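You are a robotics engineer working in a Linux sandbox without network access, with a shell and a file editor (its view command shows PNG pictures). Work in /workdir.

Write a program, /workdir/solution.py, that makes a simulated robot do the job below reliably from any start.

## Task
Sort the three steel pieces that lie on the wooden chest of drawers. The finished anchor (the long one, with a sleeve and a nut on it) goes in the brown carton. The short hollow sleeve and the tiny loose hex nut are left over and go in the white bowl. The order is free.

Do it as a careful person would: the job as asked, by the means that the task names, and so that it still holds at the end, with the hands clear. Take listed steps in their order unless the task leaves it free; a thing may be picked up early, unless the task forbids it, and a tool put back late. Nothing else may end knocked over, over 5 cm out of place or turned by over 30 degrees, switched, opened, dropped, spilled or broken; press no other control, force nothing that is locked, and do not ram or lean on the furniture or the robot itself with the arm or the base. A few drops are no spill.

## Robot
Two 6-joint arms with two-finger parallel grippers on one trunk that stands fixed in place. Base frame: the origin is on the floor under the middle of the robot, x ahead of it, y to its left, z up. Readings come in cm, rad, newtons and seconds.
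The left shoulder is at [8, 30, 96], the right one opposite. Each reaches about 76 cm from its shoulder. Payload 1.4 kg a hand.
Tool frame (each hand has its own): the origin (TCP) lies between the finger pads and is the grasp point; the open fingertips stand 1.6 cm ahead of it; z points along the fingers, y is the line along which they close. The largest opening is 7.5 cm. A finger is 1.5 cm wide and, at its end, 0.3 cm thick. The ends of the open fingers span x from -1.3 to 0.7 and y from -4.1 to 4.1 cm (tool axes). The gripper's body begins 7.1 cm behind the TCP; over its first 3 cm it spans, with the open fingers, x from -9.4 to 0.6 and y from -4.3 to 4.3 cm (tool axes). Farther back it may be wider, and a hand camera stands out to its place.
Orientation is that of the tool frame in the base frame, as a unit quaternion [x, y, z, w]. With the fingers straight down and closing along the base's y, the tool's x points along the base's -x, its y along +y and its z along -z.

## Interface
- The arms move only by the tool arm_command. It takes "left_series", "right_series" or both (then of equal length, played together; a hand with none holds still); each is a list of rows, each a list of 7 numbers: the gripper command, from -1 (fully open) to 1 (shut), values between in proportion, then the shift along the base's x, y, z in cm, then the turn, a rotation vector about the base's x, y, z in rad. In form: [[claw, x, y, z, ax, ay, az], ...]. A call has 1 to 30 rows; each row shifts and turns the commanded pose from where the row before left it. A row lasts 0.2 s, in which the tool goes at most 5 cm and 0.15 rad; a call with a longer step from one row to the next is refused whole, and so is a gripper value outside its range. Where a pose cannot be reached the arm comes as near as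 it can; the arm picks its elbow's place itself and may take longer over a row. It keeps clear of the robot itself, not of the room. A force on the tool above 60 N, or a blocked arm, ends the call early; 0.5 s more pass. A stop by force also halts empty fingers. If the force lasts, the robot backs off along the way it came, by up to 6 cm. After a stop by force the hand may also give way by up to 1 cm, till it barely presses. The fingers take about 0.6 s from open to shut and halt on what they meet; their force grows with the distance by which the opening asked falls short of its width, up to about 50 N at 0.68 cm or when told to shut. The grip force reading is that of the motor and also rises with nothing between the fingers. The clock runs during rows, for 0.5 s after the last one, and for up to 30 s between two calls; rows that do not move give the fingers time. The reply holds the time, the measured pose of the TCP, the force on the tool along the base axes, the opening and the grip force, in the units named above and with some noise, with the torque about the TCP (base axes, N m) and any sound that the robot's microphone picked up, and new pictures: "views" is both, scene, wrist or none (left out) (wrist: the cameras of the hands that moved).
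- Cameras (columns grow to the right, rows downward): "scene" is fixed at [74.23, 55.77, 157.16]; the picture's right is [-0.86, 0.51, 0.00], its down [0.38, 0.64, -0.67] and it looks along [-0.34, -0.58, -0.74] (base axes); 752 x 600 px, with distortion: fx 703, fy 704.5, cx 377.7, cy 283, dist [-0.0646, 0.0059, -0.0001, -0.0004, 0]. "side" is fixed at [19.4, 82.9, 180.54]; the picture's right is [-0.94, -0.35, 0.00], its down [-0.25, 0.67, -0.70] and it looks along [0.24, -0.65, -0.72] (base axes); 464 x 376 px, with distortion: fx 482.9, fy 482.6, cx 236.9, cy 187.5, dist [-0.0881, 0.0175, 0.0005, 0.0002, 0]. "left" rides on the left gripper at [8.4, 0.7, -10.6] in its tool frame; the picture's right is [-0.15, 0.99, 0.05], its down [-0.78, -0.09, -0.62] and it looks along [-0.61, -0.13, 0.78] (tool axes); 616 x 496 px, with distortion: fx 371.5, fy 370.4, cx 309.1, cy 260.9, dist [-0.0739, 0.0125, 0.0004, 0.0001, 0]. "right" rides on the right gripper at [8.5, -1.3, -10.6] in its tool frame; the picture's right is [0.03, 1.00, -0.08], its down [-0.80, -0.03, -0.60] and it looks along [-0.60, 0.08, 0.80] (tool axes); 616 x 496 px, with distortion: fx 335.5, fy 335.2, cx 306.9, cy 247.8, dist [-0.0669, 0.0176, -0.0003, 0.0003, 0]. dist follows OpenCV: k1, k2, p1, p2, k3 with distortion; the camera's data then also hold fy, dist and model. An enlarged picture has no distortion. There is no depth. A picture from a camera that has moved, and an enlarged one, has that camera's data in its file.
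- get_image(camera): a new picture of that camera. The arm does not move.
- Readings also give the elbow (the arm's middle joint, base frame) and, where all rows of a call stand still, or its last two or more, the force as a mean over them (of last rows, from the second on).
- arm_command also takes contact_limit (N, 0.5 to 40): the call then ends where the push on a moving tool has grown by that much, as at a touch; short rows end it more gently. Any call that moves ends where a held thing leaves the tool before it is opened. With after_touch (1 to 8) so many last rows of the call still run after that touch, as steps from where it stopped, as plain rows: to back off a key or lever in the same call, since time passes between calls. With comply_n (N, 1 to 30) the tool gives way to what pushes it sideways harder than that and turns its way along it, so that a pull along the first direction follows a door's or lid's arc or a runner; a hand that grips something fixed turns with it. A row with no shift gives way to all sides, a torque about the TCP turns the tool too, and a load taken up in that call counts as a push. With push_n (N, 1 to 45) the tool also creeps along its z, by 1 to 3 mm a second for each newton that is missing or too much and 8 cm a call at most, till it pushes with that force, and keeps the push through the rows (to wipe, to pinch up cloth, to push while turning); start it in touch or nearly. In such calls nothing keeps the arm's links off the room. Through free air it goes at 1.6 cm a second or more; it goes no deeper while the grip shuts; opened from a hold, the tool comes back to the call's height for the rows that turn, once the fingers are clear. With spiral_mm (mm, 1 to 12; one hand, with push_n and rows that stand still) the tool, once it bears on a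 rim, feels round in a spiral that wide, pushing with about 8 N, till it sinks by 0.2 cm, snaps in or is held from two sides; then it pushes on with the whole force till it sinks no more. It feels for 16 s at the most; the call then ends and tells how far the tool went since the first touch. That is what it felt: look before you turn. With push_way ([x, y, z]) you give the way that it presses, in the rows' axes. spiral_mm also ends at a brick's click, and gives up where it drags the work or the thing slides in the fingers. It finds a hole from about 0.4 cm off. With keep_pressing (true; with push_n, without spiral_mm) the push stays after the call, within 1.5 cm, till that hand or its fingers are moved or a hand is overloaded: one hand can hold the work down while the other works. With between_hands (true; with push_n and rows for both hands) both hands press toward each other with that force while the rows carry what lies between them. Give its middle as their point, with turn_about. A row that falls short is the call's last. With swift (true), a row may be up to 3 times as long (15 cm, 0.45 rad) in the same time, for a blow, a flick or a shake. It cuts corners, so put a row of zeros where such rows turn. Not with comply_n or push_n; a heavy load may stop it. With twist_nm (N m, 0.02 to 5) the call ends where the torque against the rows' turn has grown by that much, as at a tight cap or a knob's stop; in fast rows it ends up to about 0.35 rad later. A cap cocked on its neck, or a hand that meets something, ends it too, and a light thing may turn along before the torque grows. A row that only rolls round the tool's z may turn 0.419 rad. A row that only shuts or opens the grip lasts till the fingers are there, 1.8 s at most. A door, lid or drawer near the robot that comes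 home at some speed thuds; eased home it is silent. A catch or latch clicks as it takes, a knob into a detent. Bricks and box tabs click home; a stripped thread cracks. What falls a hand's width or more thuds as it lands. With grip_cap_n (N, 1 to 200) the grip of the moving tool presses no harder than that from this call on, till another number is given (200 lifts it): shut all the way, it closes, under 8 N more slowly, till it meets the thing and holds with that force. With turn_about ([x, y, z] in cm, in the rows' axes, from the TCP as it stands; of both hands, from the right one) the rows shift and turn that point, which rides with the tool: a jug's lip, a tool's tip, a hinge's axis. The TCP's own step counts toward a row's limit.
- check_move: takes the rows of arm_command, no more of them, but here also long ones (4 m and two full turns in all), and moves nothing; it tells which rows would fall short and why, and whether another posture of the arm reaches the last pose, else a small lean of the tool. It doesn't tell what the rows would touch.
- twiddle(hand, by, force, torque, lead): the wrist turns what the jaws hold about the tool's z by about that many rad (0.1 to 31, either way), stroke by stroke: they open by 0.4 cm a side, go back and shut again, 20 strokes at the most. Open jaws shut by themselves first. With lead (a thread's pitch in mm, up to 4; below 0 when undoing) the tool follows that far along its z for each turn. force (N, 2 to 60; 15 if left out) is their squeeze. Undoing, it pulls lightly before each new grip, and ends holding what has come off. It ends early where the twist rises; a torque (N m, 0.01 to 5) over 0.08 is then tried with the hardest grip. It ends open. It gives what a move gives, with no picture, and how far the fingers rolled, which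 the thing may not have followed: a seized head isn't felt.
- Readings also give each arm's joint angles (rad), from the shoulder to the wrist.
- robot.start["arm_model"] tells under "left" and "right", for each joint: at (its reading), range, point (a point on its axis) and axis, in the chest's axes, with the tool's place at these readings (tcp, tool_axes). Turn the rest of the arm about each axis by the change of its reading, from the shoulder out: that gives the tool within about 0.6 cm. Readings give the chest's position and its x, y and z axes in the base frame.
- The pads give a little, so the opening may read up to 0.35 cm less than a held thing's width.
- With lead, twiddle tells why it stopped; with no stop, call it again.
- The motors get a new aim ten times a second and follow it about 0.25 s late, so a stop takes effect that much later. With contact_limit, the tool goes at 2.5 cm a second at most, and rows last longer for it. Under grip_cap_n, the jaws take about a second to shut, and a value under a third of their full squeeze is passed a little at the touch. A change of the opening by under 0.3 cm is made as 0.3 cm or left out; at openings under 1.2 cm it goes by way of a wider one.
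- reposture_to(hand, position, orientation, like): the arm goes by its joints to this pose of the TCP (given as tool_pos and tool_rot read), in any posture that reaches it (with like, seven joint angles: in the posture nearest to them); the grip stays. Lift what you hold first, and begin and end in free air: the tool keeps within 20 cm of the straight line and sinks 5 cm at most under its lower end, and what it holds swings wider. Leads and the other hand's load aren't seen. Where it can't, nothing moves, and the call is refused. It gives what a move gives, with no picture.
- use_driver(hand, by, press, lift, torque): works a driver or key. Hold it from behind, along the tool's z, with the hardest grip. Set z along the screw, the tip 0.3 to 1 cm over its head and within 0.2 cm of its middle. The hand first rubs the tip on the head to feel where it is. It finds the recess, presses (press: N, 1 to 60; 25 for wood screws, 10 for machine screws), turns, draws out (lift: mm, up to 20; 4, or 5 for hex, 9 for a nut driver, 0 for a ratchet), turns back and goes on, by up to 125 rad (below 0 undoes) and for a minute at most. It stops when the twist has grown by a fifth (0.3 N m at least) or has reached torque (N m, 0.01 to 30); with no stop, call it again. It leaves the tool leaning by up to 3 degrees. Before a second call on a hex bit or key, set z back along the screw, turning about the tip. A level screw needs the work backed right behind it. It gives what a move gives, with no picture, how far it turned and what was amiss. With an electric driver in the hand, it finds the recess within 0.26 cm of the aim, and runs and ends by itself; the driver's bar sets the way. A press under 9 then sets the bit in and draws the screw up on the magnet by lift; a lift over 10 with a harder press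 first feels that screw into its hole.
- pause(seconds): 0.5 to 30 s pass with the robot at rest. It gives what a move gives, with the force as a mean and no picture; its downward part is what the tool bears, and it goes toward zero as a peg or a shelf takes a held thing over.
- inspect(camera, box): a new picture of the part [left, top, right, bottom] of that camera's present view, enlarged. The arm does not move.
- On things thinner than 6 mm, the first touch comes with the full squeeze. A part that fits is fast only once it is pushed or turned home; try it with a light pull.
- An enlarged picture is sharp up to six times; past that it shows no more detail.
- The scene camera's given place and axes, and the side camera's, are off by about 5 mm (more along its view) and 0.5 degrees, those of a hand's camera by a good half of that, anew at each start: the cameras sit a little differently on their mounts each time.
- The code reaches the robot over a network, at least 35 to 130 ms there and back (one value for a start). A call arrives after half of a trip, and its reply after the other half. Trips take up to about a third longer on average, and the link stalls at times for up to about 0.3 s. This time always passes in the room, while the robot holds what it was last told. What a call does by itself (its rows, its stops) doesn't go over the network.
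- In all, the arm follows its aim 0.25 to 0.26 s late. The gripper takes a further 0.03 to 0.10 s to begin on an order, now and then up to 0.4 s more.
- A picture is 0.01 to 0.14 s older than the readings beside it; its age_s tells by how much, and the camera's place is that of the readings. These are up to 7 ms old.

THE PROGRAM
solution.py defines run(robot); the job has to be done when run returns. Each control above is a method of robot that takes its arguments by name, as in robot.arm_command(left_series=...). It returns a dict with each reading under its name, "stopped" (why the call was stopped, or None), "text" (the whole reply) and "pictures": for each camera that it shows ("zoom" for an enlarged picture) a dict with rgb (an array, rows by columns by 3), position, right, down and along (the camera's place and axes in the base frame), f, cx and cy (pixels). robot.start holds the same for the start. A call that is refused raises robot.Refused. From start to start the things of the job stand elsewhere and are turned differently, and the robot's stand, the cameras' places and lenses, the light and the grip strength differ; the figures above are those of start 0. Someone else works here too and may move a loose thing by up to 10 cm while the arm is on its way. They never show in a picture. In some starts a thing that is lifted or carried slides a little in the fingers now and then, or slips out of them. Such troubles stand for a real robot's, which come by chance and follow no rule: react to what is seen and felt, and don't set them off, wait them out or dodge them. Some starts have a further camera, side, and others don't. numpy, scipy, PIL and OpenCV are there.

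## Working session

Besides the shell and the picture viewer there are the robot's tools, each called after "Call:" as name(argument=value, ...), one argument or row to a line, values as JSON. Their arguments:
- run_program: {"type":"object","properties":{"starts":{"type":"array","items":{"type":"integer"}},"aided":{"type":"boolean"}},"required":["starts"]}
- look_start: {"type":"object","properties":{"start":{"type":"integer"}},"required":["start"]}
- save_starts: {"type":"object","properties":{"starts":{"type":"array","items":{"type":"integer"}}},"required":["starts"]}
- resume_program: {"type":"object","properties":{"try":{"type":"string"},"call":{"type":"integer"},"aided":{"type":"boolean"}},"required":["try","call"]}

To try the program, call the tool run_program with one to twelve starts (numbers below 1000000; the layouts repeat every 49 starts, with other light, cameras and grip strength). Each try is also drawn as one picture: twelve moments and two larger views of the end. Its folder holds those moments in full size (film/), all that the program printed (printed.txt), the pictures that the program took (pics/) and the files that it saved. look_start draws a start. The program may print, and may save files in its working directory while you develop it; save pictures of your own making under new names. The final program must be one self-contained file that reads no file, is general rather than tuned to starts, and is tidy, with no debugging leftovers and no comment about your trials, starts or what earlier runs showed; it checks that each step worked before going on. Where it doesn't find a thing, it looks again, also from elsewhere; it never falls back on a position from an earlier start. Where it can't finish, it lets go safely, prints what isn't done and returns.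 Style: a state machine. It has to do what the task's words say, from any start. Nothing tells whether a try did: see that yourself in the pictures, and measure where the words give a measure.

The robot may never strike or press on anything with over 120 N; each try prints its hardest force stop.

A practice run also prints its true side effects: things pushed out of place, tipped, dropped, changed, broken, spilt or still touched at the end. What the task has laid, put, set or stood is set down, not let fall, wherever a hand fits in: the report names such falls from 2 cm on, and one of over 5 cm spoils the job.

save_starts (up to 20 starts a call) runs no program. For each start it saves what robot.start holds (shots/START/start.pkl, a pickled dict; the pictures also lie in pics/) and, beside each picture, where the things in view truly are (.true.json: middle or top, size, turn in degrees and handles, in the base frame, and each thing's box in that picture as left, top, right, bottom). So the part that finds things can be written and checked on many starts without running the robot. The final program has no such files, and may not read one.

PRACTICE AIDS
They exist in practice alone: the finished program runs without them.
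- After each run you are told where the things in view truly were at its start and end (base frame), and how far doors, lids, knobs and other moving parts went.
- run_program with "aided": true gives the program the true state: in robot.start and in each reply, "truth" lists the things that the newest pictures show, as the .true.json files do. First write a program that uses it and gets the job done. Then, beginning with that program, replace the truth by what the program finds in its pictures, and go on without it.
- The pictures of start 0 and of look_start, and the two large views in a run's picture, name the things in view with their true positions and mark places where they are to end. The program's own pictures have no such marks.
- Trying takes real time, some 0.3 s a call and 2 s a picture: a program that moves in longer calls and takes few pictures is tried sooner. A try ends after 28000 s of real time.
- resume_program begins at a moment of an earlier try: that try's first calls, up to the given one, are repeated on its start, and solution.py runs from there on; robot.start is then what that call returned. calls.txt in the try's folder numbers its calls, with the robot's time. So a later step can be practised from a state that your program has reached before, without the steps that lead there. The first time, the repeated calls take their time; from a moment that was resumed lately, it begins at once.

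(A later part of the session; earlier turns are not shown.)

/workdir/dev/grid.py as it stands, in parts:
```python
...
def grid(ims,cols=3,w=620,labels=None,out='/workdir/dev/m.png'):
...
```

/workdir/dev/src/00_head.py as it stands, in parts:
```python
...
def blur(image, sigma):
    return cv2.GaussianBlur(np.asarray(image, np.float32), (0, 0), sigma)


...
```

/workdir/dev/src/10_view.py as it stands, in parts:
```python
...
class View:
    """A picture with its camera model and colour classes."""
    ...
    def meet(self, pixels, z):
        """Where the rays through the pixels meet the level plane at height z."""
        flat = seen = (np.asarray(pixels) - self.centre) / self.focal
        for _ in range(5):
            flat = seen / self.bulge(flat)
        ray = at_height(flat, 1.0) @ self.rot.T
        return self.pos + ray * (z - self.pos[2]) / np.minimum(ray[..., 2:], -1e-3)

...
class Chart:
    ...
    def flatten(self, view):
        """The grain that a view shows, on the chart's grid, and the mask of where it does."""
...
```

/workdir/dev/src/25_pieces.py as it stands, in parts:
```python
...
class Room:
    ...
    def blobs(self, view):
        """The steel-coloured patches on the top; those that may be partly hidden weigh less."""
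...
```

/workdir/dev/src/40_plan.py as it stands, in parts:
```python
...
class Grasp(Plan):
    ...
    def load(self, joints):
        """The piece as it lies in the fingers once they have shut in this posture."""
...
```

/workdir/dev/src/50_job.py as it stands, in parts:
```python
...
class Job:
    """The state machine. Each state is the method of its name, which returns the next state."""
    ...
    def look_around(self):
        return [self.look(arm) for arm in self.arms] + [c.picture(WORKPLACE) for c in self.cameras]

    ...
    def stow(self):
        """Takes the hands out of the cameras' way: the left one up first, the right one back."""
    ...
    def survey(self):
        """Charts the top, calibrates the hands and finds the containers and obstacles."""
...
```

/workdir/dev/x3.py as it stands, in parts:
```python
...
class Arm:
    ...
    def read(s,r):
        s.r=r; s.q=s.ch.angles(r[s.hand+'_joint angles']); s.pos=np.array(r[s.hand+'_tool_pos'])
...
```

```bash
cd /workdir/dev && cat src/50_job.py rec.py build.sh
```

```text
# ---------------------------------------------------------------------------------------------
# The job
# ---------------------------------------------------------------------------------------------

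# Postures high before the chest: the turn toward the middle, then shoulder, elbow and wrist.
PARKED = (0.0, -0.35, 1.55, 1.68)
WATCHING = (0.24, -0.13, 1.12, 1.7)
INWARD = (0.73, -0.1, 1.17, 1.7)
REACHING = (0.63, 0.3, 0.65, 1.7)

WORKPLACE = ((38, 88), (-46, 38))
TILES = [((x, x + 25), (y, y + 42)) for x in (34, 55) for y in (-42, -4)]
MOST_TROUBLES, MOST_TROUBLES_A_PIECE, MOST_SEARCHES = 30, 8, 2


class State(Enum):
    STOW = auto()
    SURVEY = auto()
    CHOOSE = auto()
    SEARCH = auto()
    APPROACH = auto()
    DESCEND = auto()
    GRIP = auto()
    CARRY = auto()
    SET_DOWN = auto()
    PUT_BACK = auto()
    WITHDRAW = auto()
    RECOVER = auto()
    END = auto()


class Job:
    """The state machine. Each state is the method of its name, which returns the next state."""

    def __init__(self, robot):
        self.left, self.right = self.arms = Arm(robot, "left"), Arm(robot, "right")
        self.cameras = [FixedCamera(robot, name)
                        for name in ("scene", "side") if name in robot.start["pictures"]]
        self.room = self.arm = self.name = self.grasp = self.lowering = None
        self.to_do = ["nut", "sleeve", "anchor"]
        self.troubles, self.searches = Counter(), 0

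    def run(self):
        state = State.STOW
        while state is not State.END:
            try:
                state = getattr(self, state.name.lower())()
            except Trouble as trouble:
                print(f"{state.name}: {trouble}")
                self.troubles[self.name] += 1
                state = State.RECOVER
        for name in self.to_do:
            print(f"Not done: the {name} is not known to be in the {self.destination(name)}.")
        if not self.to_do:
            print("Done: the anchor is in the carton, the sleeve and the nut are in the bowl.")

    @staticmethod
    def destination(name):
        return "carton" if name == "anchor" else "bowl"

    def container(self, name):
        return getattr(self.room, self.destination(name))

    def look(self, arm):
        """A picture from the hand, by which the arm also learns where it truly is."""
        view = arm.picture()
        fitted = self.room.chart.register(view)
        if fitted is not None:
            arm.calibrate(fitted, arm.joints)
        return fitted or view

    def look_around(self):
        return [self.look(arm) for arm in self.arms] + [c.picture(WORKPLACE) for c in self.cameras]

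    def follow_piece(self, views):
        """Brings the pieces' places up to date; tells how far the one to be taken has moved."""
        seen = self.room.sight_pieces(views)
        if self.name not in seen:
            raise Trouble(f"the {self.name} is no longer in sight")
        self.room.pieces.update({name: seen[name] for name in self.room.pieces if name in seen})
        before, self.grasp.piece = self.grasp.piece, seen[self.name]
        return length(seen[self.name].centre - before.centre)

    def stow(self):
        """Takes the hands out of the cameras' way: the left one up first, the right one back."""
        (x, y, z), _ = self.left.chain.forward(self.left.joints)
        raised = self.left.chain.inverse(np.array([x - 1, y, max(z, 101)]), attitude(0, 0.21))
        self.left.move(raised, self.left.station(PARKED))
        (x, y, z), _ = self.right.chain.forward(self.right.joints)
        drawn_back = self.right.chain.inverse(np.array([min(x, 27), y, z]), attitude(0, 0.05))
        self.right.move(drawn_back, self.right.station(PARKED))
        return State.SURVEY

    def survey(self):
        """Charts the top, calibrates the hands and finds the containers and obstacles."""
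        tiles = [self.cameras[0].picture(tile) for tile in TILES]
        overviews = [camera.picture(WORKPLACE) for camera in self.cameras]
        stations = (INWARD, REACHING, WATCHING) if self.troubles else (INWARD, WATCHING)
        shots = []
        for arm in (self.right, self.left):
            for station in stations:
                arm.move(arm.station(station))
                shots.append((arm, arm.joints, arm.picture()))
            arm.calibrate_eye([view for _, _, view in shots[-len(stations):]])
        height = find_height(tiles, [view for _, _, view in shots])
        if height is None:
            raise Trouble("the top of the chest was not found")
        chart, views = Chart(tiles, height), []
        for arm, joints, view in shots:
            fitted = chart.register(view.moved(*arm.camera_pose(joints)))
            if fitted is not None:
                arm.calibrate(fitted, joints)
                views.append(fitted)
        chart.find_front(views)
        views = [c.calibrate(view, chart) for c, view in zip(self.cameras, overviews)] + views
        for view in views:
            chart.add(view)
        room = Room(chart)
        room.find_solids(views)
        if room.carton.state is None or room.bowl.state is None:
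            raise Trouble("the carton or the bowl was not found")
        if len(room.solids) < 4 and not self.troubles:
            raise Trouble("the bin or the lamp was not found")
        self.room = room
        return State.CHOOSE

    def take_stock(self, views):
        """Notes which pieces lie where, and returns those that can be taken next."""
        self.room.follow_solids(views)
        self.room.pieces = {}
        for name, piece in self.room.sight_pieces(views).items():
            if self.container(name).holds(piece):
                self.to_do = [other for other in self.to_do if other != name]
            else:
                self.room.pieces[name] = piece
                self.to_do += [name] * (name not in self.to_do)
        return [name for name in self.to_do
                if name in self.room.pieces and self.troubles[name] < MOST_TROUBLES_A_PIECE]

    def plan(self, names):
        """Takes the piece that has given least trouble, with the arm that suits it."""
        self.name, self.searches = min(names, key=self.troubles.__getitem__), 0
        piece, container = self.room.pieces[self.name], self.container(self.name)
        options = []
        for arm in sorted(self.arms, key=lambda arm: length(arm.chain.base - piece.centre)):
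            far = length((container.pos - arm.chain.base)[:2])
            tilt = np.interp(far, (52, 66), (0.3, 0.45 if self.name == "nut" else 0.62))
            grasp = Grasp(arm, self.room, piece, tilt)
            lowering = SetDown(arm, self.room, container, grasp.load(grasp.posture(0)))
            options.append((grasp.cost + lowering.cost, arm, grasp, lowering))
            if options[-1][0] < 6:
                break
        _, self.arm, self.grasp, self.lowering = min(options, key=lambda option: option[0])
        return State.APPROACH

    def choose(self):
        """Checks what has been achieved and picks the next piece."""
        names = self.take_stock(self.look_around())
        if names:
            return self.plan(names)
        return State.SEARCH if self.to_do else State.END

    def search(self):
        """Looks for missing pieces from further places."""
        if self.searches == MOST_SEARCHES:
            return State.END
        self.searches += 1
        views = []
        for arm in self.arms:
            for station in (INWARD, REACHING, PARKED):
                arm.move(*route(arm, self.room, arm.station(station)))
                views.append(self.look(arm))
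        views += [camera.picture(WORKPLACE) for camera in self.cameras]
        for arm in self.arms:
            arm.move(arm.station(WATCHING))
        names = self.take_stock(views)
        return self.plan(names) if names else State.CHOOSE

    def approach(self):
        """Brings the hand over the piece, wherever that is by now."""
        arm, grasp = self.arm, self.grasp
        for _ in range(4):
            if grasp.cost > 30:
                raise Trouble(f"the hand can't get at the {self.name}")
            arm.opening = grasp.opening
            arm.move(*route(arm, self.room, grasp.posture(Grasp.HOVER)))
            views = self.look_around()
            self.room.follow_solids(views)
            self.follow_piece(views)
            grasp.improve()
            if arm.is_near(grasp.posture(Grasp.HOVER)):
                return State.DESCEND
        raise Trouble(f"the hand did not come to rest over the {self.name}")

    def descend(self):
        """Sets the fingertips down on the top, one on each side of the piece."""
        arm, grasp = self.arm, self.grasp
        arm.opening = grasp.opening
        for attempt in range(4):
            arm.move(grasp.posture(Grasp.NEAR), pace=1.2)
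            arm.settle(grasp.posture(Grasp.NEAR))
            if self.follow_piece([self.look(arm)]) > 1.2:
                break
            arm.feel(grasp.posture(Grasp.NEAR), grasp.posture(-0.8), 0.35, 1.1)
            if self.follow_piece([self.look(arm)]) > 1.2:
                break
            if grasp.miss(arm.joints) < 1 + 0.3 * attempt:
                return State.GRIP
        raise Trouble(f"the {self.name} is not between the fingers")

    def grip(self):
        arm = self.arm
        arm.move(arm.shifted(arm.aim, 0.3 * UP))  # eases the pressure on the top
        arm.set_opening(0)
        if not arm.holding:
            raise Trouble(f"the fingers missed the {self.name}")
        arm.load = self.lowering.load = self.grasp.load(arm.joints)
        del self.room.pieces[self.name]
        self.lowering.improve()
        arm.move(self.grasp.posture(Grasp.NEAR), pace=1.0)
        return State.CARRY

    def check_load(self):
        if not self.arm.holding:
            raise Trouble(f"the {self.name} slipped out")

    def carry(self):
        """Brings the piece over its container, wherever that is by now."""
        arm, lowering = self.arm, self.lowering
        for _ in range(4):
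            self.check_load()
            arm.move(*route(arm, self.room, lowering.ends()[0]))
            self.room.follow_solids(self.look_around())
            lowering.improve()
            if arm.is_near(lowering.ends()[0]):
                return State.SET_DOWN
        raise Trouble(f"the hand did not come to rest over the {self.destination(self.name)}")

    def set_down(self):
        """Lowers the piece as far as it goes, and lets go of it."""
        arm, lowering = self.arm, self.lowering
        above, below = lowering.ends()
        arm.move(above, pace=1.0)
        arm.settle(above)
        if arm.feel(above, below, 0.8, 1.0):
            arm.feel(below, arm.shifted(below, -UP), 0.4, 1.5)
        self.check_load()
        if lowering.fall(arm.joints) > lowering.fall(below) + 1.6:
            raise Trouble(f"the {self.name} met something on its way down")
        arm.set_opening(SetDown.OPENING)
        arm.load = None
        self.to_do.remove(self.name)
        arm.move(below, above, pace=1.0)
        return State.WITHDRAW

    def put_back(self):
        """Lays the piece down again where it was taken."""
        arm, near = self.arm, self.grasp.posture(Grasp.NEAR)
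        arm.move(*route(arm, self.room, near))
        arm.feel(near, self.grasp.posture(-0.8), 0.35, 1.5)
        arm.set_opening(SetDown.OPENING)
        arm.load = None
        arm.move(near, pace=1.0)
        return State.WITHDRAW

    def withdraw(self):
        self.arm.move(*route(self.arm, self.room, self.arm.station(WATCHING)))
        self.arm.set_opening(FULL_OPENING)
        return State.CHOOSE

    def recover(self):
        """Frees the hand after a trouble, and goes on with the piece or looks for it anew."""
        if self.room is None:
            return State.STOW if self.troubles[None] < 3 else State.END
        if sum(self.troubles.values()) > MOST_TROUBLES:
            return State.END
        arm = self.arm
        if not arm.holding:
            arm.load = None
            arm.set_opening(max(arm.opening, SetDown.OPENING))
        arm.move(arm.shifted(arm.joints, 2.5 * UP), pace=1.0)
        if not arm.holding:
            return State.WITHDRAW
        return State.CARRY if self.troubles[self.name] < MOST_TROUBLES_A_PIECE else State.PUT_BACK


def run(robot):
    Job(robot).run()


# ---- development recorder ----
import pickle as _pk, time as _tm, traceback as _tb
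_LOG=[]; _TXT=[]
def _say(*a): _TXT.append(' '.join(str(x) for x in a))
class _Rec:
    def __init__(s,robot,drop=()):
        s._r=robot; s.start=dict(robot.start); s.Refused=robot.Refused; s.n=0
        s.start['pictures']={k:v for k,v in robot.start['pictures'].items() if k not in drop}; _LOG.append(('start',{},s.start))
    def __getattr__(s,name):
        def f(**kw):
            r=getattr(s._r,name)(**kw); _LOG.append((name,kw,r)); return r
        return f
def _wrap(cls,name,after,before=lambda *a,**k:None):
    old=getattr(cls,name)
    def new(s,*a,**k):
        b=before(s,*a,**k); r=old(s,*a,**k); after(s,r,b,*a,**k); return r
    setattr(cls,name,new)
def _hooks():
    np.set_printoptions(suppress=True,linewidth=220,precision=2)
    for st in State:
        if hasattr(Job,st.name.lower()): _wrap(Job,st.name.lower(),lambda *a:None,lambda s,st=st:_say(f'== {st.name} {s.name} call {len(_LOG)} t={_LOG[-1][2].get("time_s")}'))
    _wrap(Arm,'calibrate',lambda s,r,b,v,q:_say(f' [{len(_LOG)-1}] cal',s.hand,'tip',s.chain.tip(q),'d',s.chain.tip(q)-b[0],'rot',np.degrees(turn_between(b[1],s.chain.forward(q)[1]))),lambda s,v,q:(s.chain.tip(q),s.chain.forward(q)[1]))
    _wrap(Arm,'calibrate_eye',lambda s,r,b,v:_say(' eye',s.hand,s.eye-b),lambda s,v:s.eye.copy())
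    cnt=[]
    _wrap(Chart,'align',lambda s,r,b,*a:cnt.append(int(r[1])))
    _wrap(Chart,'register',lambda s,r,b,*a:_say(f' [{len(_LOG)-1}] reg',cnt[2::3],'FAILED'*(r is None)) if r is None or len(cnt)>3 or cnt[-1]<70 else None,lambda *a:cnt.clear())
    _wrap(Room,'find_solids',lambda s,r,b,v:_say(' h',round(s.chart.height,2),'front',s.chart.front,s.chart.inward,*[f'\n  {t.name} {t.state} {t.scores(t.state[None],v)}' for t in s.solids]))
    _wrap(Solid,'follow',lambda s,r,b,*a:r and _say(' MOVED',s.name,b[:3],s.state[:3],s.scores(np.array([b,s.state]),a[0])),lambda s,*a:s.state.copy())
    _wrap(Room,'sight_pieces',lambda s,r,b,*a:_say(' seen',*[f"{n}{'^'*p.form.upright} {p.state} {p.support:.2f}" for n,p in r.items()]))
    _wrap(Plan,'improve',lambda s,r,b,*a:_say(' plan',type(s).__name__,s.arm.hand,s.choice,round(s.cost,2),*(['fall',round(s.fall(s.ends()[1]),2)] if isinstance(s,SetDown) else [])))
    _wrap(Arm,'feel',lambda s,r,b,o,g,*a,**k:_say(' feel',r,'calls',b,len(_LOG)-1,'tip',s.tip,'goal',s.chain.tip(g),'lag',(1000*(s.aim-s.joints)).round(),'w',s.reading('grip_width')),lambda *a,**k:len(_LOG))
    _wrap(Arm,'set_opening',lambda s,r,b,w:_say(' opening',round(w,2),s.reading('grip_width'),s.reading('finger_force')))
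    _wrap(Grasp,'miss',lambda s,r,b,q:_say(' miss',round(r,2),s.arm.chain.tip(q)-s.arm.chain.tip(s.posture(0))))
_run=run
def run(robot):
    _hooks(); t=_tm.process_time()
    try: _run(_Rec(robot,DROP))
    except Exception: _say(_tb.format_exc()); print(_tb.format_exc()[-600:])
    finally:
        open('trace.txt','w').write('\n'.join(_TXT)+'\n')
        if SAVE: _pk.dump(_LOG,open('log.pkl','wb'))
        print('cpu',round(_tm.process_time()-t))
#!/bin/bash
# build.sh [final|dev|noside]
cd /workdir/dev
cat src/*.py > ../solution.py
if [ "$1" != final ]; then cat rec.py >> ../solution.py; echo "SAVE=True" >> ../solution.py
  if [ "$1" = noside ]; then echo "DROP=('side',)" >> ../solution.py; else echo "DROP=()" >> ../solution.py; fi; fi
python -c "exec(open('/workdir/solution.py').read())" && wc -l ../solution.py
```

```bash
cd /workdir && ls runs; ls runs/007_start1; cat runs/007_start1/trace.txt | head -120; cat dev/grid.py dev/steps.py dev/tab.py dev/sub.py
```

```text
003_start0
004_start13
004_start2
005_start1
005_start17
005_start18
005_start19
005_start23
005_start25
005_start30
005_start31
005_start36
005_start49
005_start5
005_start7
006_start13
006_start3
007_start0
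007_start1
007_start11
007_start25
007_start3
007_start7
calls.txt
film
film.png
log.pkl
pics
printed.txt
solution.py
trace.txt
== STOW None call 1 t=0.0
== SURVEY None call 3 t=4.0
 eye right [-0.41 -0.19 -0.05]
 eye left [-0.12 -0.08  0.22]
 [16] cal right tip [ 25.69 -12.11 108.62] d [ 0.27  0.47 -0.08] rot [-1.51 -2.19  0.04]
 [16] cal right tip [ 31.5  -23.41 110.5 ] d [-0.1   0.29  0.12] rot [ 0.21 -0.09 -0.13]
 [16] reg [0, 25, 16, 194] 
 [16] cal left tip [ 25.65  14.76 107.89] d [ 0.26  2.2  -0.79] rot [2.43 2.28 3.77]
 [16] cal left tip [ 31.53  25.47 109.84] d [0.16 0.08 0.18] rot [-0.66 -0.13 -0.41]
 h 91.34 front 36.75 [ 1.   -0.05] 
  bowl [ 53.19 -13.01  -0.06   1.05   0.     0.  ] [3.12] 
  bin [52.93 29.91 -0.06  0.94  0.03  0.04] [1.66] 
  carton [64.08 11.44  1.11  0.97  0.    0.  ] [2.42] 
  lamp [ 74.35 -46.09  -0.05   0.89   0.     0.  ] [1.26]
== CHOOSE None call 17 t=None
 [17] cal left tip [ 31.51  25.47 109.87] d [-0.03 -0.    0.03] rot [0.04 0.   0.06]
 [18] cal right tip [ 31.48 -23.43 110.53] d [-0.02 -0.02  0.03] rot [0.01 0.   0.01]
 seen sleeve [ 44.09 -28.52   3.05   1.06] 0.92 anchor [44.99 13.8   3.17  1.04] 1.81 nut^ [ 39.06 -21.05   2.93   1.08] 1.37
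 plan Grasp right [ 0.23  0.3  -0.    0.    4.    0.6  -0.  ] 0.0
 plan SetDown right [ 0.   -0.   -0.64  0.26  0.54 -0.08  0.   -0.    0.  ] 0.0 fall 0.0
== APPROACH nut call 21 t=None
 [22] cal left tip [ 31.51  25.48 109.89] d [0.01 0.01 0.02] rot [-0.    0.03 -0.02]
 [23] cal right tip [ 36.56 -21.76  98.15] d [ 0.23  0.04 -0.16] rot [-0.25 -0.05  0.11]
 seen nut^ [ 39.03 -21.03   1.8    1.08] 1.48 anchor [44.99 13.76  3.15  1.05] 1.29 sleeve [ 44.1  -28.48   3.07   1.06] 0.94
 plan Grasp right [ 0.23  0.3  -0.    0.    4.    0.6  -0.  ] 0.0
== DESCEND nut call 26 t=None
 [28] cal right tip [ 38.81 -21.03  93.21] d [ 0.06  0.06 -0.02] rot [ 0.05 -0.03 -0.02]
 seen sleeve [ 44.19 -27.03   3.06   1.06] 0.94 nut^ [ 39.05 -20.92   0.26   1.06] 0.98
 feel False calls 29 35 tip [ 38.89 -20.92  91.57] goal [ 38.8  -20.98  90.54] lag [ -1.  15.  22. -23.   4.  -4.] w 3.99
 [36] cal right tip [ 38.86 -20.96  91.54] d [-0.03 -0.04 -0.03] rot [ 0.03  0.15 -0.09]
 seen sleeve [ 44.16 -27.01   3.07   1.06] 0.91 nut^ [ 39.05 -20.91   0.2    1.06] 0.97
 miss 0.38 [0.05 0.   0.19]
== GRIP nut call 37 t=None
 opening 0 1.3 56.5
 plan SetDown right [ 0.   -0.   -0.64  0.26  0.54 -0.08  0.   -0.    0.  ] 0.0 fall 0.0
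== CARRY nut call 40 t=43.8
 [41] cal left tip [ 31.54  25.52 109.86] d [ 0.03  0.04 -0.02] rot [-0.07  0.01 -0.04]
 [42] cal right tip [ 53.23 -13.3  102.12] d [ 0.15 -0.04 -0.07] rot [ 0.01  0.1  -0.04]
 plan SetDown right [ 0.   -0.   -0.64  0.26  0.54 -0.08  0.   -0.    0.  ] 0.0 fall 0.0
== SET_DOWN nut call 45 t=None
 feel True calls 46 58 tip [ 53.03 -13.03  92.79] goal [ 53.04 -13.07  92.67] lag [-2. -6.  8. -6.  0. -5.] w 1.27
 feel False calls 59 61 tip [ 53.49 -12.9   92.65] goal [ 53.04 -13.07  91.67] lag [-2.  8. 15.  8. -3. -5.] w 1.27
 opening 2.6 2.57 0.1
== WITHDRAW nut call 64 t=76.0
 opening 7.5 7.5 0.0
== CHOOSE nut call 66 t=80.2
 [66] cal left tip [ 31.52  25.51 109.9 ] d [-0.02 -0.01  0.04] rot [0.04 0.   0.01]
 [67] cal right tip [ 31.85 -23.04 110.94] d [-0.39  0.01  0.26] rot [ 0.14 -0.22  0.25]
 seen sleeve [ 44.09 -28.52   3.05   1.06] 0.92 anchor [45.   13.8   3.17  1.04] 1.81
 plan Grasp right [-0.12  0.36 -0.01 -0.02  4.    0.73  0.18] 0.11
 plan SetDown right [-0.05  0.01 -0.17  0.31  0.36 -0.01 -0.1  -0.04  0.07] 0.02 fall 0.0
== APPROACH sleeve call 70 t=None
 [71] cal left tip [ 31.52  25.51 109.87] d [ 0.01  0.   -0.03] rot [-0.01 -0.04 -0.01]
 [72] cal right tip [ 40.76 -26.83  98.02] d [ 0.25  0.19 -0.15] rot [ 0.04  0.06 -0.11]
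 seen sleeve [ 44.1  -28.48   3.07   1.06] 0.94 anchor [44.99 13.76  3.15  1.05] 1.28
 plan Grasp right [-0.12  0.36 -0.01 -0.02  4.    0.73  0.18] 0.12
== DESCEND sleeve call 75 t=None
 [77] cal right tip [ 43.91 -28.43  93.24] d [ 0.1  -0.03 -0.08] rot [-0.05  0.04  0.13]
 seen sleeve [ 44.19 -27.02   3.08   1.06] 0.94
== RECOVER sleeve call 78 t=None
 opening 4.0 4.0 0.0
== WITHDRAW sleeve call 80 t=93.3
 opening 7.5 7.5 0.1
== CHOOSE sleeve call 82 t=97.7
 [82] cal left tip [ 31.5   25.47 109.88] d [-0.02 -0.03  0.01] rot [ 0.05 -0.02  0.05]
 [83] cal right tip [ 31.7  -23.57 110.59] d [-0.31 -0.28  0.22] rot [-0.1  -0.07 -0.27]
 seen sleeve [ 44.07 -28.51   3.05   1.07] 0.91 anchor [44.98 13.81  3.16  1.04] 1.72
 plan Grasp left [-0.    0.48 -0.    0.    4.    0.6  -0.  ] 0.07
 plan SetDown left [-0.11 -0.22  1.76  0.17  0.73  0.19  0.21  0.4   0.16] 5.3 fall 2.43
== APPROACH anchor call 86 t=None
 [87] cal left tip [42.16 13.86 98.1 ] d [ 0.23 -0.09 -0.31] rot [ 0.22 -0.04 -0.08]
 [88] cal right tip [ 31.69 -23.57 110.6 ] d [-0.01 -0.    0.01] rot [-0.   -0.01 -0.01]
 seen sleeve [ 44.08 -28.51   3.05   1.06] 0.93 anchor [44.97 13.81  3.16  1.04] 1.83
 plan Grasp left [-0.    0.48 -0.    0.    4.    0.6  -0.  ] 0.07
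== DESCEND anchor call 91 t=None
 [93] cal left tip [44.67 13.62 93.2 ] d [-0.07 -0.15 -0.08] rot [ 0.05  0.07 -0.24]
 seen anchor [45.02 13.77  3.15  1.07] 0.85
 feel False calls 94 100 tip [44.75 13.79 91.48] goal [44.78 13.78 90.55] lag [  3.  14.  28. -36.   4.   4.] w 4.0
 [101] reg [65] 
 [101] cal left tip [44.82 13.83 91.51] d [0.07 0.04 0.03] rot [-0.07 -0.1   0.09]
 seen anchor [45.07 13.77  3.15  1.08] 0.75
 miss 0.33 [-0.    0.06  0.16]
== GRIP anchor call 102 t=None
 opening 0 1.12 56.0
 plan SetDown left [ 0.11  0.22  1.43  0.34  0.82  0.29 -0.01  0.26  0.18] 4.84 fall 2.29
== CARRY anchor call 105 t=120.5
 [106] reg [0, 0, 0, 0, 0, 0, 0, 0] FAILED
 [107] cal right tip [ 31.7  -23.55 110.55] d [ 0.02  0.02 -0.05] rot [-0.04 -0.05 -0.03]
 plan SetDown left [ 0.11  0.22  1.43  0.34  0.82  0.29 -0.01  0.26  0.18] 4.84 fall 2.29
== SET_DOWN anchor call 110 t=None
 feel True calls 111 119 tip [64.25 11.67 94.29] goal [64.19 11.76 94.13] lag [  3. -11.  29. -19.   7.  -6.] w 1.12
 feel False calls 120 124 tip [64.3  11.67 93.4 ] goal [64.19 11.76 93.13] lag [ 1.  5. 24.  3.  7.  1.] w 1.12
 opening 2.6 2.61 0.1
== WITHDRAW anchor call 127 t=150.1
 opening 7.5 7.5 0.0
== CHOOSE anchor call 129 t=155.7
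 [129] cal left tip [ 32.    25.19 110.21] d [-0.23  0.11  0.36] rot [-0.13  0.13  0.19]
 [130] cal right tip [ 31.69 -23.57 110.57] d [-0.01 -0.02  0.03] rot [0.02 0.03 0.02]
 seen sleeve [ 44.09 -28.52   3.05   1.06] 0.92 anchor [63.44  9.3   0.14  1.06] 0.76
 plan Grasp right [-0.12  0.36 -0.01 -0.02  4.    0.73  0.18] 0.11
 plan SetDown right [-0.02 -0.   -1.01  0.31  0.36 -0.04 -0.12 -0.04  0.06] 0.02 fall 0.0
== APPROACH sleeve call 133 t=None
 [134] cal left tip [ 31.99  25.16 110.22] d [-0.01 -0.03  0.01] rot [0.04 0.01 0.04]
 [135] cal right tip [ 40.77 -26.99  98.07] d [ 0.21  0.28 -0.1 ] rot [0.15 0.04 0.22]
 seen sleeve [ 44.1  -28.48   3.07   1.06] 0.94 anchor [63.45  9.33  0.15  1.07] 0.81
 plan Grasp right [-0.12  0.36 -0.01 -0.02  4.    0.73  0.18] 0.12
== DESCEND sleeve call 138 t=None
 [140] cal right tip [ 43.87 -28.41  93.31] d [ 0.11 -0.03 -0.11] rot [ 0.01  0.07 -0.04]
 seen sleeve [ 44.19 -27.02   3.08   1.06] 0.94
== RECOVER sleeve call 141 t=None
 opening 4.0 4.0 0.0
== WITHDRAW sleeve call 143 t=168.6
 opening 7.5 7.5 0.2
== CHOOSE sleeve call 145 t=172.9
 [145] cal left tip [ 31.99  25.18 110.21] d [ 0.    0.01 -0.01] rot [-0.03 -0.   -0.03]
 [146] cal right tip [ 31.64 -23.44 110.69] d [-0.33 -0.23  0.27] rot [ 0.02 -0.26 -0.15]
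 seen sleeve [ 44.1  -28.47   3.07   1.07] 0.95 anchor [63.44  9.3   0.14  1.06] 0.76
 plan Grasp right [-0.1   0.36 -0.01 -0.02  4.    0.73  0.18] 0.11
 plan SetDown right [-0.02 -0.   -0.21  0.28  0.36 -0.04 -0.11 -0.03  0.07] 0.02 fall 0.0
== APPROACH sleeve call 149 t=None
import sys,cv2,numpy as np
def grid(ims,cols=3,w=620,labels=None,out='/workdir/dev/m.png'):
    o=[];h=int(w*0.8)
    for i,im in enumerate(ims):
        s=min(w/im.shape[1],h/im.shape[0]); im=cv2.resize(im,None,fx=s,fy=s,interpolation=cv2.INTER_AREA if s<1 else cv2.INTER_CUBIC)[:h,:w]
        if im.ndim==2: im=np.dstack([im]*3)
        c=np.zeros((h,w,3),np.uint8); c[:im.shape[0],:im.shape[1]]=im
        if labels: cv2.putText(c,str(labels[i]),(4,16),0,0.5,(0,0,255),1,cv2.LINE_AA)
        o.append(c)
    while len(o)%cols: o.append(o[0]*0)
    cv2.imwrite(out,np.vstack([np.hstack(o[i:i+cols]) for i in range(0,len(o),cols)]))
if __name__=='__main__':
    fs=sys.argv[3:]
    g=(255*(np.arange(256)/255)**0.7).astype(np.uint8)
    grid([g[cv2.imread(f)] for f in fs],int(sys.argv[1]),int(sys.argv[2]),[f.split('/')[-1] for f in fs])
import glob,sys,pickle
exec(''.join(open(f).read() for f in sorted(glob.glob('/workdir/dev/src/[0123]*.py'))))
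np.set_printoptions(suppress=True,linewidth=220,precision=2)
def steps(run,hand):
    L=pickle.load(open(f'/workdir/runs/{run}/log.pkl','rb')); s=L[0][2]; ch=Chain(s,hand); q=ch.angles(s[hand+'_joint angles']); P,R=ch.forward(q)
    for i,(n,kw,r) in enumerate(L):
        if hand+'_series' not in kw: continue
        t0=P+R@TIP
        for row in kw[hand+'_series']: P=P+row[1:4]; R=Rotation.from_rotvec(row[4:]).as_matrix()@R
        q0,q=q,ch.angles(r[hand+'_joint angles'])
        if r['stopped']: P,R=ch.forward(q)
        yield i,len(kw[hand+'_series']),P+R@TIP-t0,ch.tip(q)-ch.tip(q0),P+R@TIP-ch.tip(q),(1000*(ch.inverse(P,R)-q)).round(),r
if __name__=='__main__':
    h=sys.argv[2]; rg=[tuple(map(int,a.split('-'))) for a in sys.argv[3:]]
    for i,n,c,g,l,j,r in steps(sys.argv[1],h):
        if any(a<=i<=b for a,b in rg): print(i,n,'cmd',c,'got',g,'lag',l,j,'F',r[h+'_ft_force'],r['time_s'])
import json,glob,pickle,numpy as np
def truth(i):
    T={}
    for f in glob.glob(f'/workdir/shots/{i}/pics/*.true.json'):
        for t in json.load(open(f))['things']: T[t['name']]=t
    return T
if __name__=='__main__':
  names=set()
  for i in range(37):
    T=truth(i); names|=set(T)
    s=pickle.load(open(f'shots/{i}/start.pkl','rb'))
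    def f(n,sz=False):
        if n not in T: return '-'
        t=T[n]; return f"{t['centre'][0]:.0f},{t['centre'][1]:.0f} y{t.get('yaw',999):.0f}"+(f" t{t.get('tilt')}" if sz else '')
    print(i,'z',T['cereal bowl']['foot_top_z'][0],'A',f('finished anchor'),'|C',f('packing carton'),'|S',f('anchor sleeve',1),'|N',f('hex nut',1),'|B',f('cereal bowl'),'|bin',f('parts bin'),'|L',f('desk lamp'),'|D',f('top chest drawer'), 'side' in s['pictures'], np.round(s['left_tool_pos']).astype(int),np.round(s['right_tool_pos']).astype(int))
  print(names)
  for n in names:
    a=np.array([truth(i)[n]['size'] for i in range(37) if n in truth(i)]); print(n,a.min(0),a.max(0),a.mean(0).round(2))
def sub(f,a,b):
    f=f if '/' in f else '/workdir/dev/src/'+f
    s=open(f).read()
    if '…' in a:
        p,q=a.split('…'); assert s.count(p)==1,(s.count(p),p); i=s.index(p); j=s.index(q,i+len(p)) if q else len(s)
        s=s[:i]+b+s[j:]
    else:
        assert s.count(a)==1,(s.count(a),a); s=s.replace(a,b)
    open(f,'w').write(s)
```

```bash
cd /workdir && cat runs/007_start11/trace.txt | head -60; ls runs/007_start11/pics | head -50
```

```text
== STOW None call 1 t=0.0
== SURVEY None call 3 t=5.9
 eye right [-0.44  0.05  0.23]
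 eye left [-0.2  -0.38 -0.  ]
 [16] cal right tip [ 23.27 -14.13 108.82] d [-2.04 -1.29  0.15] rot [ 0.84 -0.99 -0.85]
 [16] reg [33, 33, 33, 33, 0, 12, 33, 33] 
 [16] cal right tip [ 29.89 -24.82 111.1 ] d [0.12 0.49 0.26] rot [-0.19 -0.09  0.04]
 [16] reg [20, 202] 
 [16] cal left tip [ 23.59  11.34 108.38] d [-1.8  -1.23 -0.16] rot [-1.54 -0.98  0.71]
 [16] cal left tip [ 30.08  22.62 110.49] d [0.05 0.03 0.21] rot [-0.25  0.14  0.03]
 h 88.1 front 42.5 [ 1.   -0.09] 
  bowl [65.33 -6.01 -0.12  1.03  0.    0.  ] [3.05] 
  bin [66.2  32.57  2.46  1.01  0.12 -0.02] [1.85] 
  carton [61.24 13.06  1.15  1.03  0.    0.  ] [2.73] 
  lamp [ 78.07 -39.46  -0.09   0.99   0.     0.  ] [2.32]
== CHOOSE None call 17 t=None
 [17] cal left tip [ 30.    22.67 110.59] d [-0.07  0.05  0.1 ] rot [ 0.1  -0.    0.03]
 [18] cal right tip [ 29.93 -25.38 110.85] d [ 0.04 -0.56 -0.25] rot [ 0.46 -0.12  0.3 ]
 seen anchor [51.77 18.3   3.14  1.01] 2.79 nut^ [ 45.59 -20.09   1.34   1.03] 3.46 sleeve [ 50.23 -21.69   3.04   1.03] 3.51
 plan Grasp right [ 0.18  0.45  0.   -0.    4.    0.6   0.  ] 0.0
 plan SetDown right [-0.05 -0.05  1.23  0.35  0.84 -0.   -0.16 -0.07  0.11] 1.68 fall 1.23
== APPROACH nut call 21 t=None
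 [22] cal left tip [ 30.01  22.68 110.62] d [0.01 0.01 0.03] rot [ 0.    0.05 -0.  ]
 [23] reg [0, 0, 0, 0, 0, 0, 0, 0] FAILED
 seen anchor [51.78 18.26 -0.01  1.02] 2.23 sleeve [ 50.24 -21.76   3.03   1.03] 2.73 nut^ [ 45.58 -20.16   2.13   1.02] 2.84
 plan Grasp right [ 0.18  0.45  0.   -0.    4.    0.6   0.  ] 0.0
== DESCEND nut call 26 t=None
 [28] reg [0, 0, 0, 0, 0, 0, 0, 0] FAILED
 seen
== RECOVER nut call 29 t=None
 opening 4.0 4.0 0.0
== WITHDRAW nut call 31 t=39.2
 opening 7.5 7.5 0.0
== CHOOSE nut call 33 t=43.5
 [33] cal left tip [ 30.01  22.67 110.6 ] d [-0.01 -0.01 -0.03] rot [-0.01 -0.04 -0.  ]
 [34] cal right tip [ 29.68 -25.64 111.24] d [-0.15 -0.02  0.06] rot [ 0.1  -0.05 -0.11]
 seen anchor [51.76 18.31  3.14  1.01] 2.70 nut^ [ 45.59 -20.1    1.32   1.03] 3.51 sleeve [ 50.23 -21.69   3.04   1.03] 3.53
 plan Grasp right [-0.08  0.62  0.    0.    4.    0.6   0.  ] 0.04
 plan SetDown right [-0.16  0.01  1.14  0.42  0.84  0.   -0.56 -0.07  0.07] 2.53 fall 1.55
== APPROACH sleeve call 37 t=None
 [38] cal left tip [ 30.    22.65 110.61] d [-0.01 -0.02  0.01] rot [0.02 0.   0.03]
 [39] reg [18, 18, 19, 19, 18, 18, 19, 18] FAILED
 seen anchor [51.79 18.27  3.13  1.02] 2.19 nut^ [ 45.58 -20.17   2.1    1.03] 2.80 sleeve [ 50.23 -21.68   3.04   1.05] 3.29
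 plan Grasp right [-0.08  0.62  0.    0.    4.    0.6   0.  ] 0.04
== DESCEND sleeve call 42 t=None
 [44] cal right tip [ 50.52 -21.63  89.59] d [ 0.58  0.01 -0.58] rot [0.1  0.19 0.3 ]
 seen nut^ [ 45.6  -20.09   3.09   1.04] 0.88 sleeve [ 50.2  -21.66   3.06   1.03] 0.95
 feel False calls 45 49 tip [ 50.03 -21.63  88.34] goal [ 49.95 -21.64  87.31] lag [  3.  16.  17. -23.   7.   6.] w 3.99
 [50] reg [57] 
 [50] cal right tip [ 50.06 -21.72  88.33] d [ 0.03 -0.09 -0.01] rot [ 0.01 -0.04 -0.12]
 seen nut^ [ 45.61 -20.07   3.11   1.03] 0.88 sleeve [ 50.2  -21.66   3.06   1.03] 0.94
 miss 0.45 [ 0.11 -0.09  0.23]
== GRIP sleeve call 51 t=None
 opening 0 1.04 53.7
 plan SetDown right [-0.21 -0.16  0.83  0.41  0.82 -0.   -0.48  0.07  0.08] 1.78 fall 1.19
== CARRY sleeve call 54 t=67.1
 [55] cal left tip [ 30.01  22.68 110.6 ] d [ 0.01  0.02 -0.01] rot [-0.02  0.   -0.01]
 [56] reg [0, 0, 0, 0, 0, 0, 0, 0] FAILED
 plan SetDown right [-0.21 -0.16  0.83  0.41  0.82 -0.   -0.48  0.07  0.08] 1.78 fall 1.19
== SET_DOWN sleeve call 59 t=None
000_left.json
000_left.png
000_right.json
000_right.png
000_scene.json
000_scene.png
000_side.json
000_side.png
004_zoom.json
004_zoom.png
005_zoom.json
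005_zoom.png
006_zoom.json
006_zoom.png
007_zoom.json
007_zoom.png
008_zoom.json
008_zoom.png
009_zoom.json
009_zoom.png
011_right.json
011_right.png
014_right.json
014_right.png
016_left.json
016_left.png
018_left.json
018_left.png
019_left.json
019_left.png
021_right.json
021_right.png
022_zoom.json
022_zoom.png
023_zoom.json
023_zoom.png
026_left.json
026_left.png
027_right.json
027_right.png
028_zoom.json
028_zoom.png
029_zoom.json
029_zoom.png
033_right.json
033_right.png
039_left.json
039_left.png
040_right.json
040_right.png
```

```bash
cd /workdir/dev && cat > show.py <<'E'
import sys,pickle,numpy as np,cv2
from grid import grid
L=pickle.load(open(f'/workdir/runs/{sys.argv[1]}/log.pkl','rb'))
ims=[];lab=[]
g=(255*(np.arange(256)/255)**0.7).astype(np.uint8)
for a in sys.argv[4:]:
    for i in (range(int(a.split('-')[0]),int(a.split('-')[1])+1) if '-' in a else [int(a)]):
        for k,p in (L[i][2].get('pictures') or {}).items():
            ims.append(g[np.asarray(p['rgb'])[...,::-1]]); lab.append(f"{i} {k} {L[i][1].get('camera','')}")
grid(ims,int(sys.argv[2]),int(sys.argv[3]),lab)
E
python show.py 007_start1 3 620 18 19 23 28 72 77 && cp m.png m1.png && python show.py 007_start11 3 620 18 19 23 28 39 44
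```

```text
(no output)
```

View /workdir/dev/m1.png

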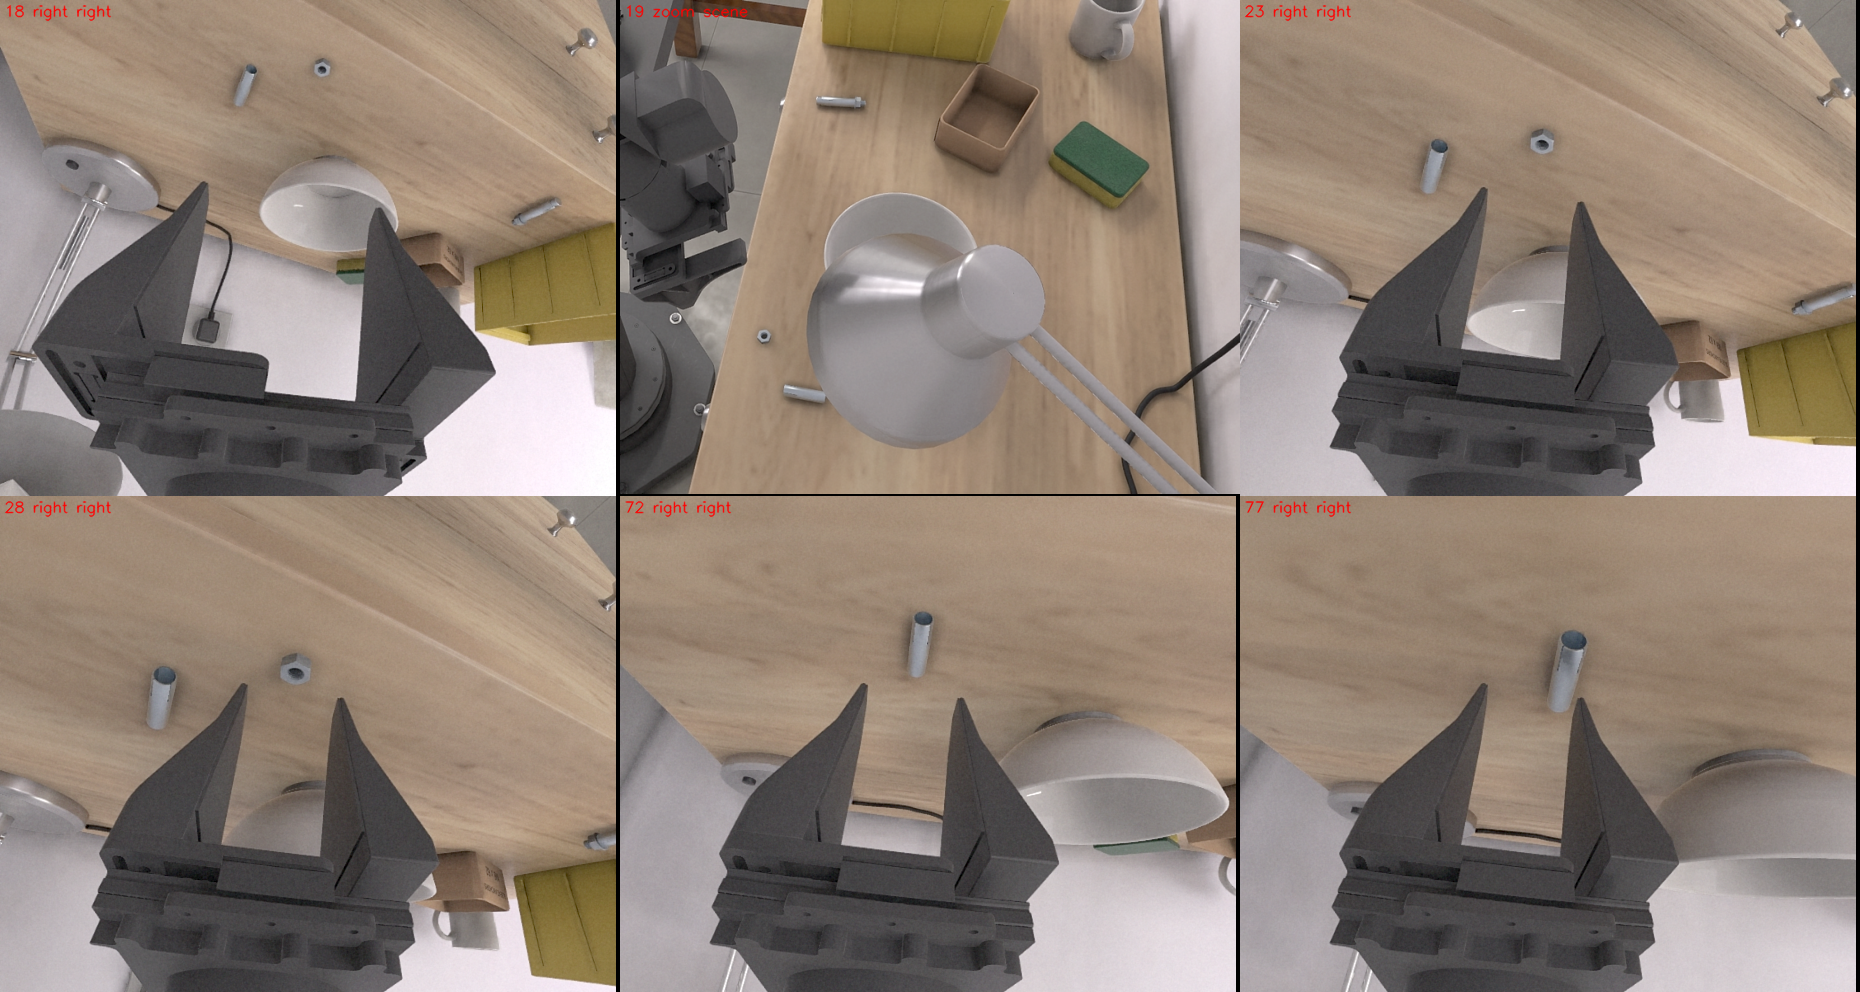

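View /workdir/dev/m.png

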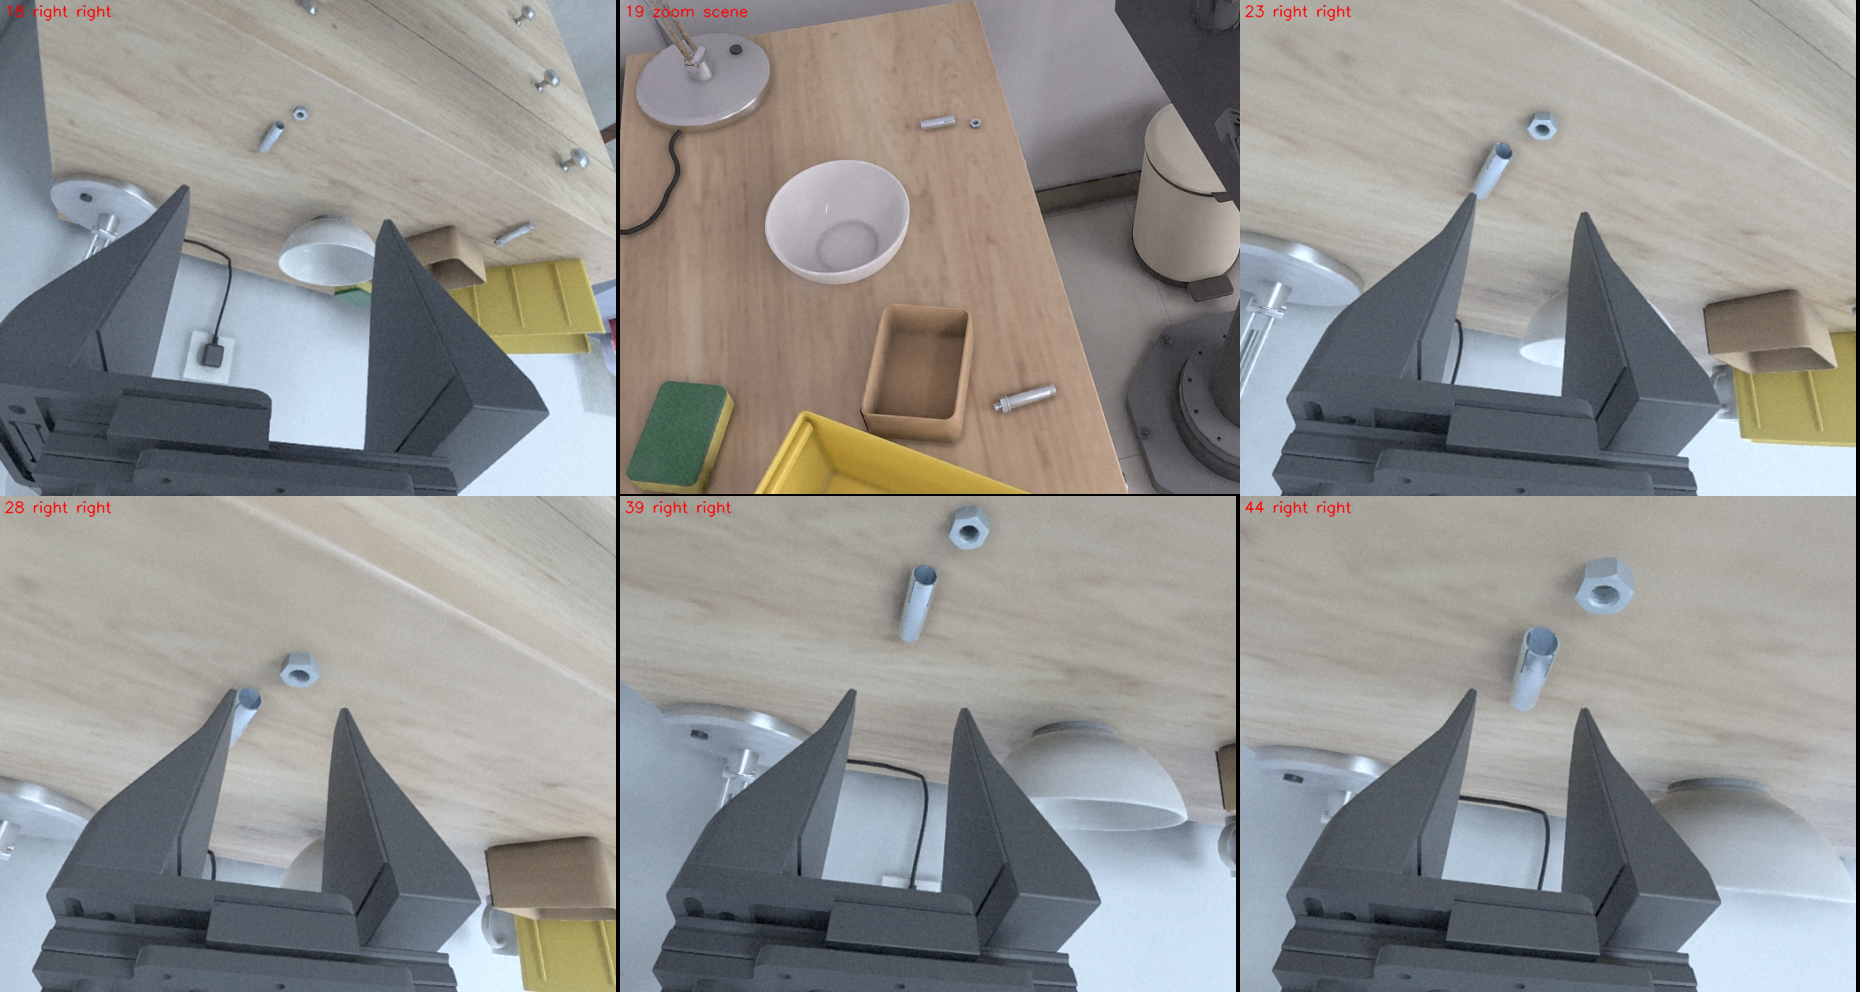

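```bash
cd /workdir/dev && cat > replay.py <<'E'
import glob,sys,pickle,time
exec(''.join(open(f).read() for f in sorted(glob.glob('/workdir/dev/src/*.py'))))
from grid import grid
np.set_printoptions(suppress=True,linewidth=220,precision=2)
class Fake:
    """replays the log in order of call kinds"""
    Refused=KeyError
    def __init__(s,run):
        s.L=pickle.load(open(f'/workdir/runs/{run}/log.pkl','rb')); s.start=s.L[0][2]; s.i=0
    def __getattr__(s,name):
        def f(**kw):
            s.i+=1
            assert s.L[s.i][0]==name,(s.i,name,s.L[s.i][0])
            return s.L[s.i][2]
        return f
    def pic(s,i): return list(s.L[i][2]['pictures'].values())[0]
def surveyed(run):
    r=Fake(run); j=Job(r); j.stow(); j.survey(); return r,j
E
cat > t1.py <<'E'
from replay import *
r,j=surveyed('007_start1')
vs=j.look_around()
for v in vs:
    print(v.pos,[ (v.meet(b.outline,j.room.chart.height+0.5).mean(0)[:2],b.weight) for b in j.room.blobs(v)])
for c in j.cameras: print(c.pos-c.whole.pos, np.degrees(Rotation.from_matrix(c.turn).as_rotvec()))
ch=j.room.chart
f=lambda g:np.clip(128+g*3000,0,255).astype(np.uint8)
grid([f(ch.grain)]+[f(ch.flatten(v)[0]) for v in vs]+[r.pic(20)['rgb'][...,::-1]],3,620)
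r=Fake('007_start11')
for i in (17,18,19,20,23,28,39,44):
    p=r.pic(i); l=np.log(blur(p['rgb'],1)+2); w=l[...,0]-l[...,2]; v=View(p)
    print(i,np.percentile(w[:150,100:500],[5,25,50,75,95]),'tone',np.median(w-v.warmth),p['rgb'][:150,100:500].mean((0,1)), v.wood.mean())
E
python t1.py
```

```text
[ 19.89  28.17 118.13] [(array([45.33, 13.5 ]), 1.0)]
[ 19.27 -26.53 118.41] [(array([ 39.03, -20.92]), 1.0), (array([ 44.23, -26.97]), 1.0), (array([44.98, 14.17]), 1.0)]
[ 45.21 -60.31 182.55] [(array([44.67, 13.93]), 1.0), (array([78.56,  8.67]), 1.0), (array([ 39.13, -20.95]), 1.0)]
[ 63.83  58.1  211.6 ] [(array([ 43.87, -28.63]), 1.0), (array([ 52.31, -18.05]), 0.3), (array([ 39.07, -22.24]), 1.0), (array([44.7 , 12.16]), 1.0), (array([78.5 ,  3.67]), 1.0)]
[ 0.02  0.   -0.02] [ 0.    0.01 -0.01]
[-0.04 -0.57  0.72] [ 0.32 -0.21 -0.26]
17 [0.26 0.3  0.32 0.35 0.44] tone 0.29498473 [137.71 119.98  97.99] 0.3797588500209468
18 [0.05 0.08 0.1  0.11 0.14] tone 0.29502618 [138.33 134.93 126.01] 0.14172143380812735
19 [-0.05 -0.03  0.33  0.37  0.4 ] tone 0.38495994 [127.91 111.32 103.6 ] 0.48626478528043193
20 [-0.11 -0.05 -0.02  0.35  0.39] tone 0.38497138 [108.16  96.77  94.36] 0.3316299909255898
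23 [0.05 0.07 0.08 0.09 0.13] tone 0.32501096 [156.2  152.98 144.46] 0.04891076665270214
28 [0.05 0.07 0.09 0.1  0.14] tone 0.29500952 [156.83 153.14 143.74] 0.08927589547549225
39 [-0.12  0.08  0.1   0.11  0.13] tone 0.2950286 [136.01 133.   125.88] 0.12234892124005027
44 [-0.18  0.08  0.09  0.1   0.11] tone 0.20502432 [138.18 136.04 128.9 ] 0.4656832582739841
```

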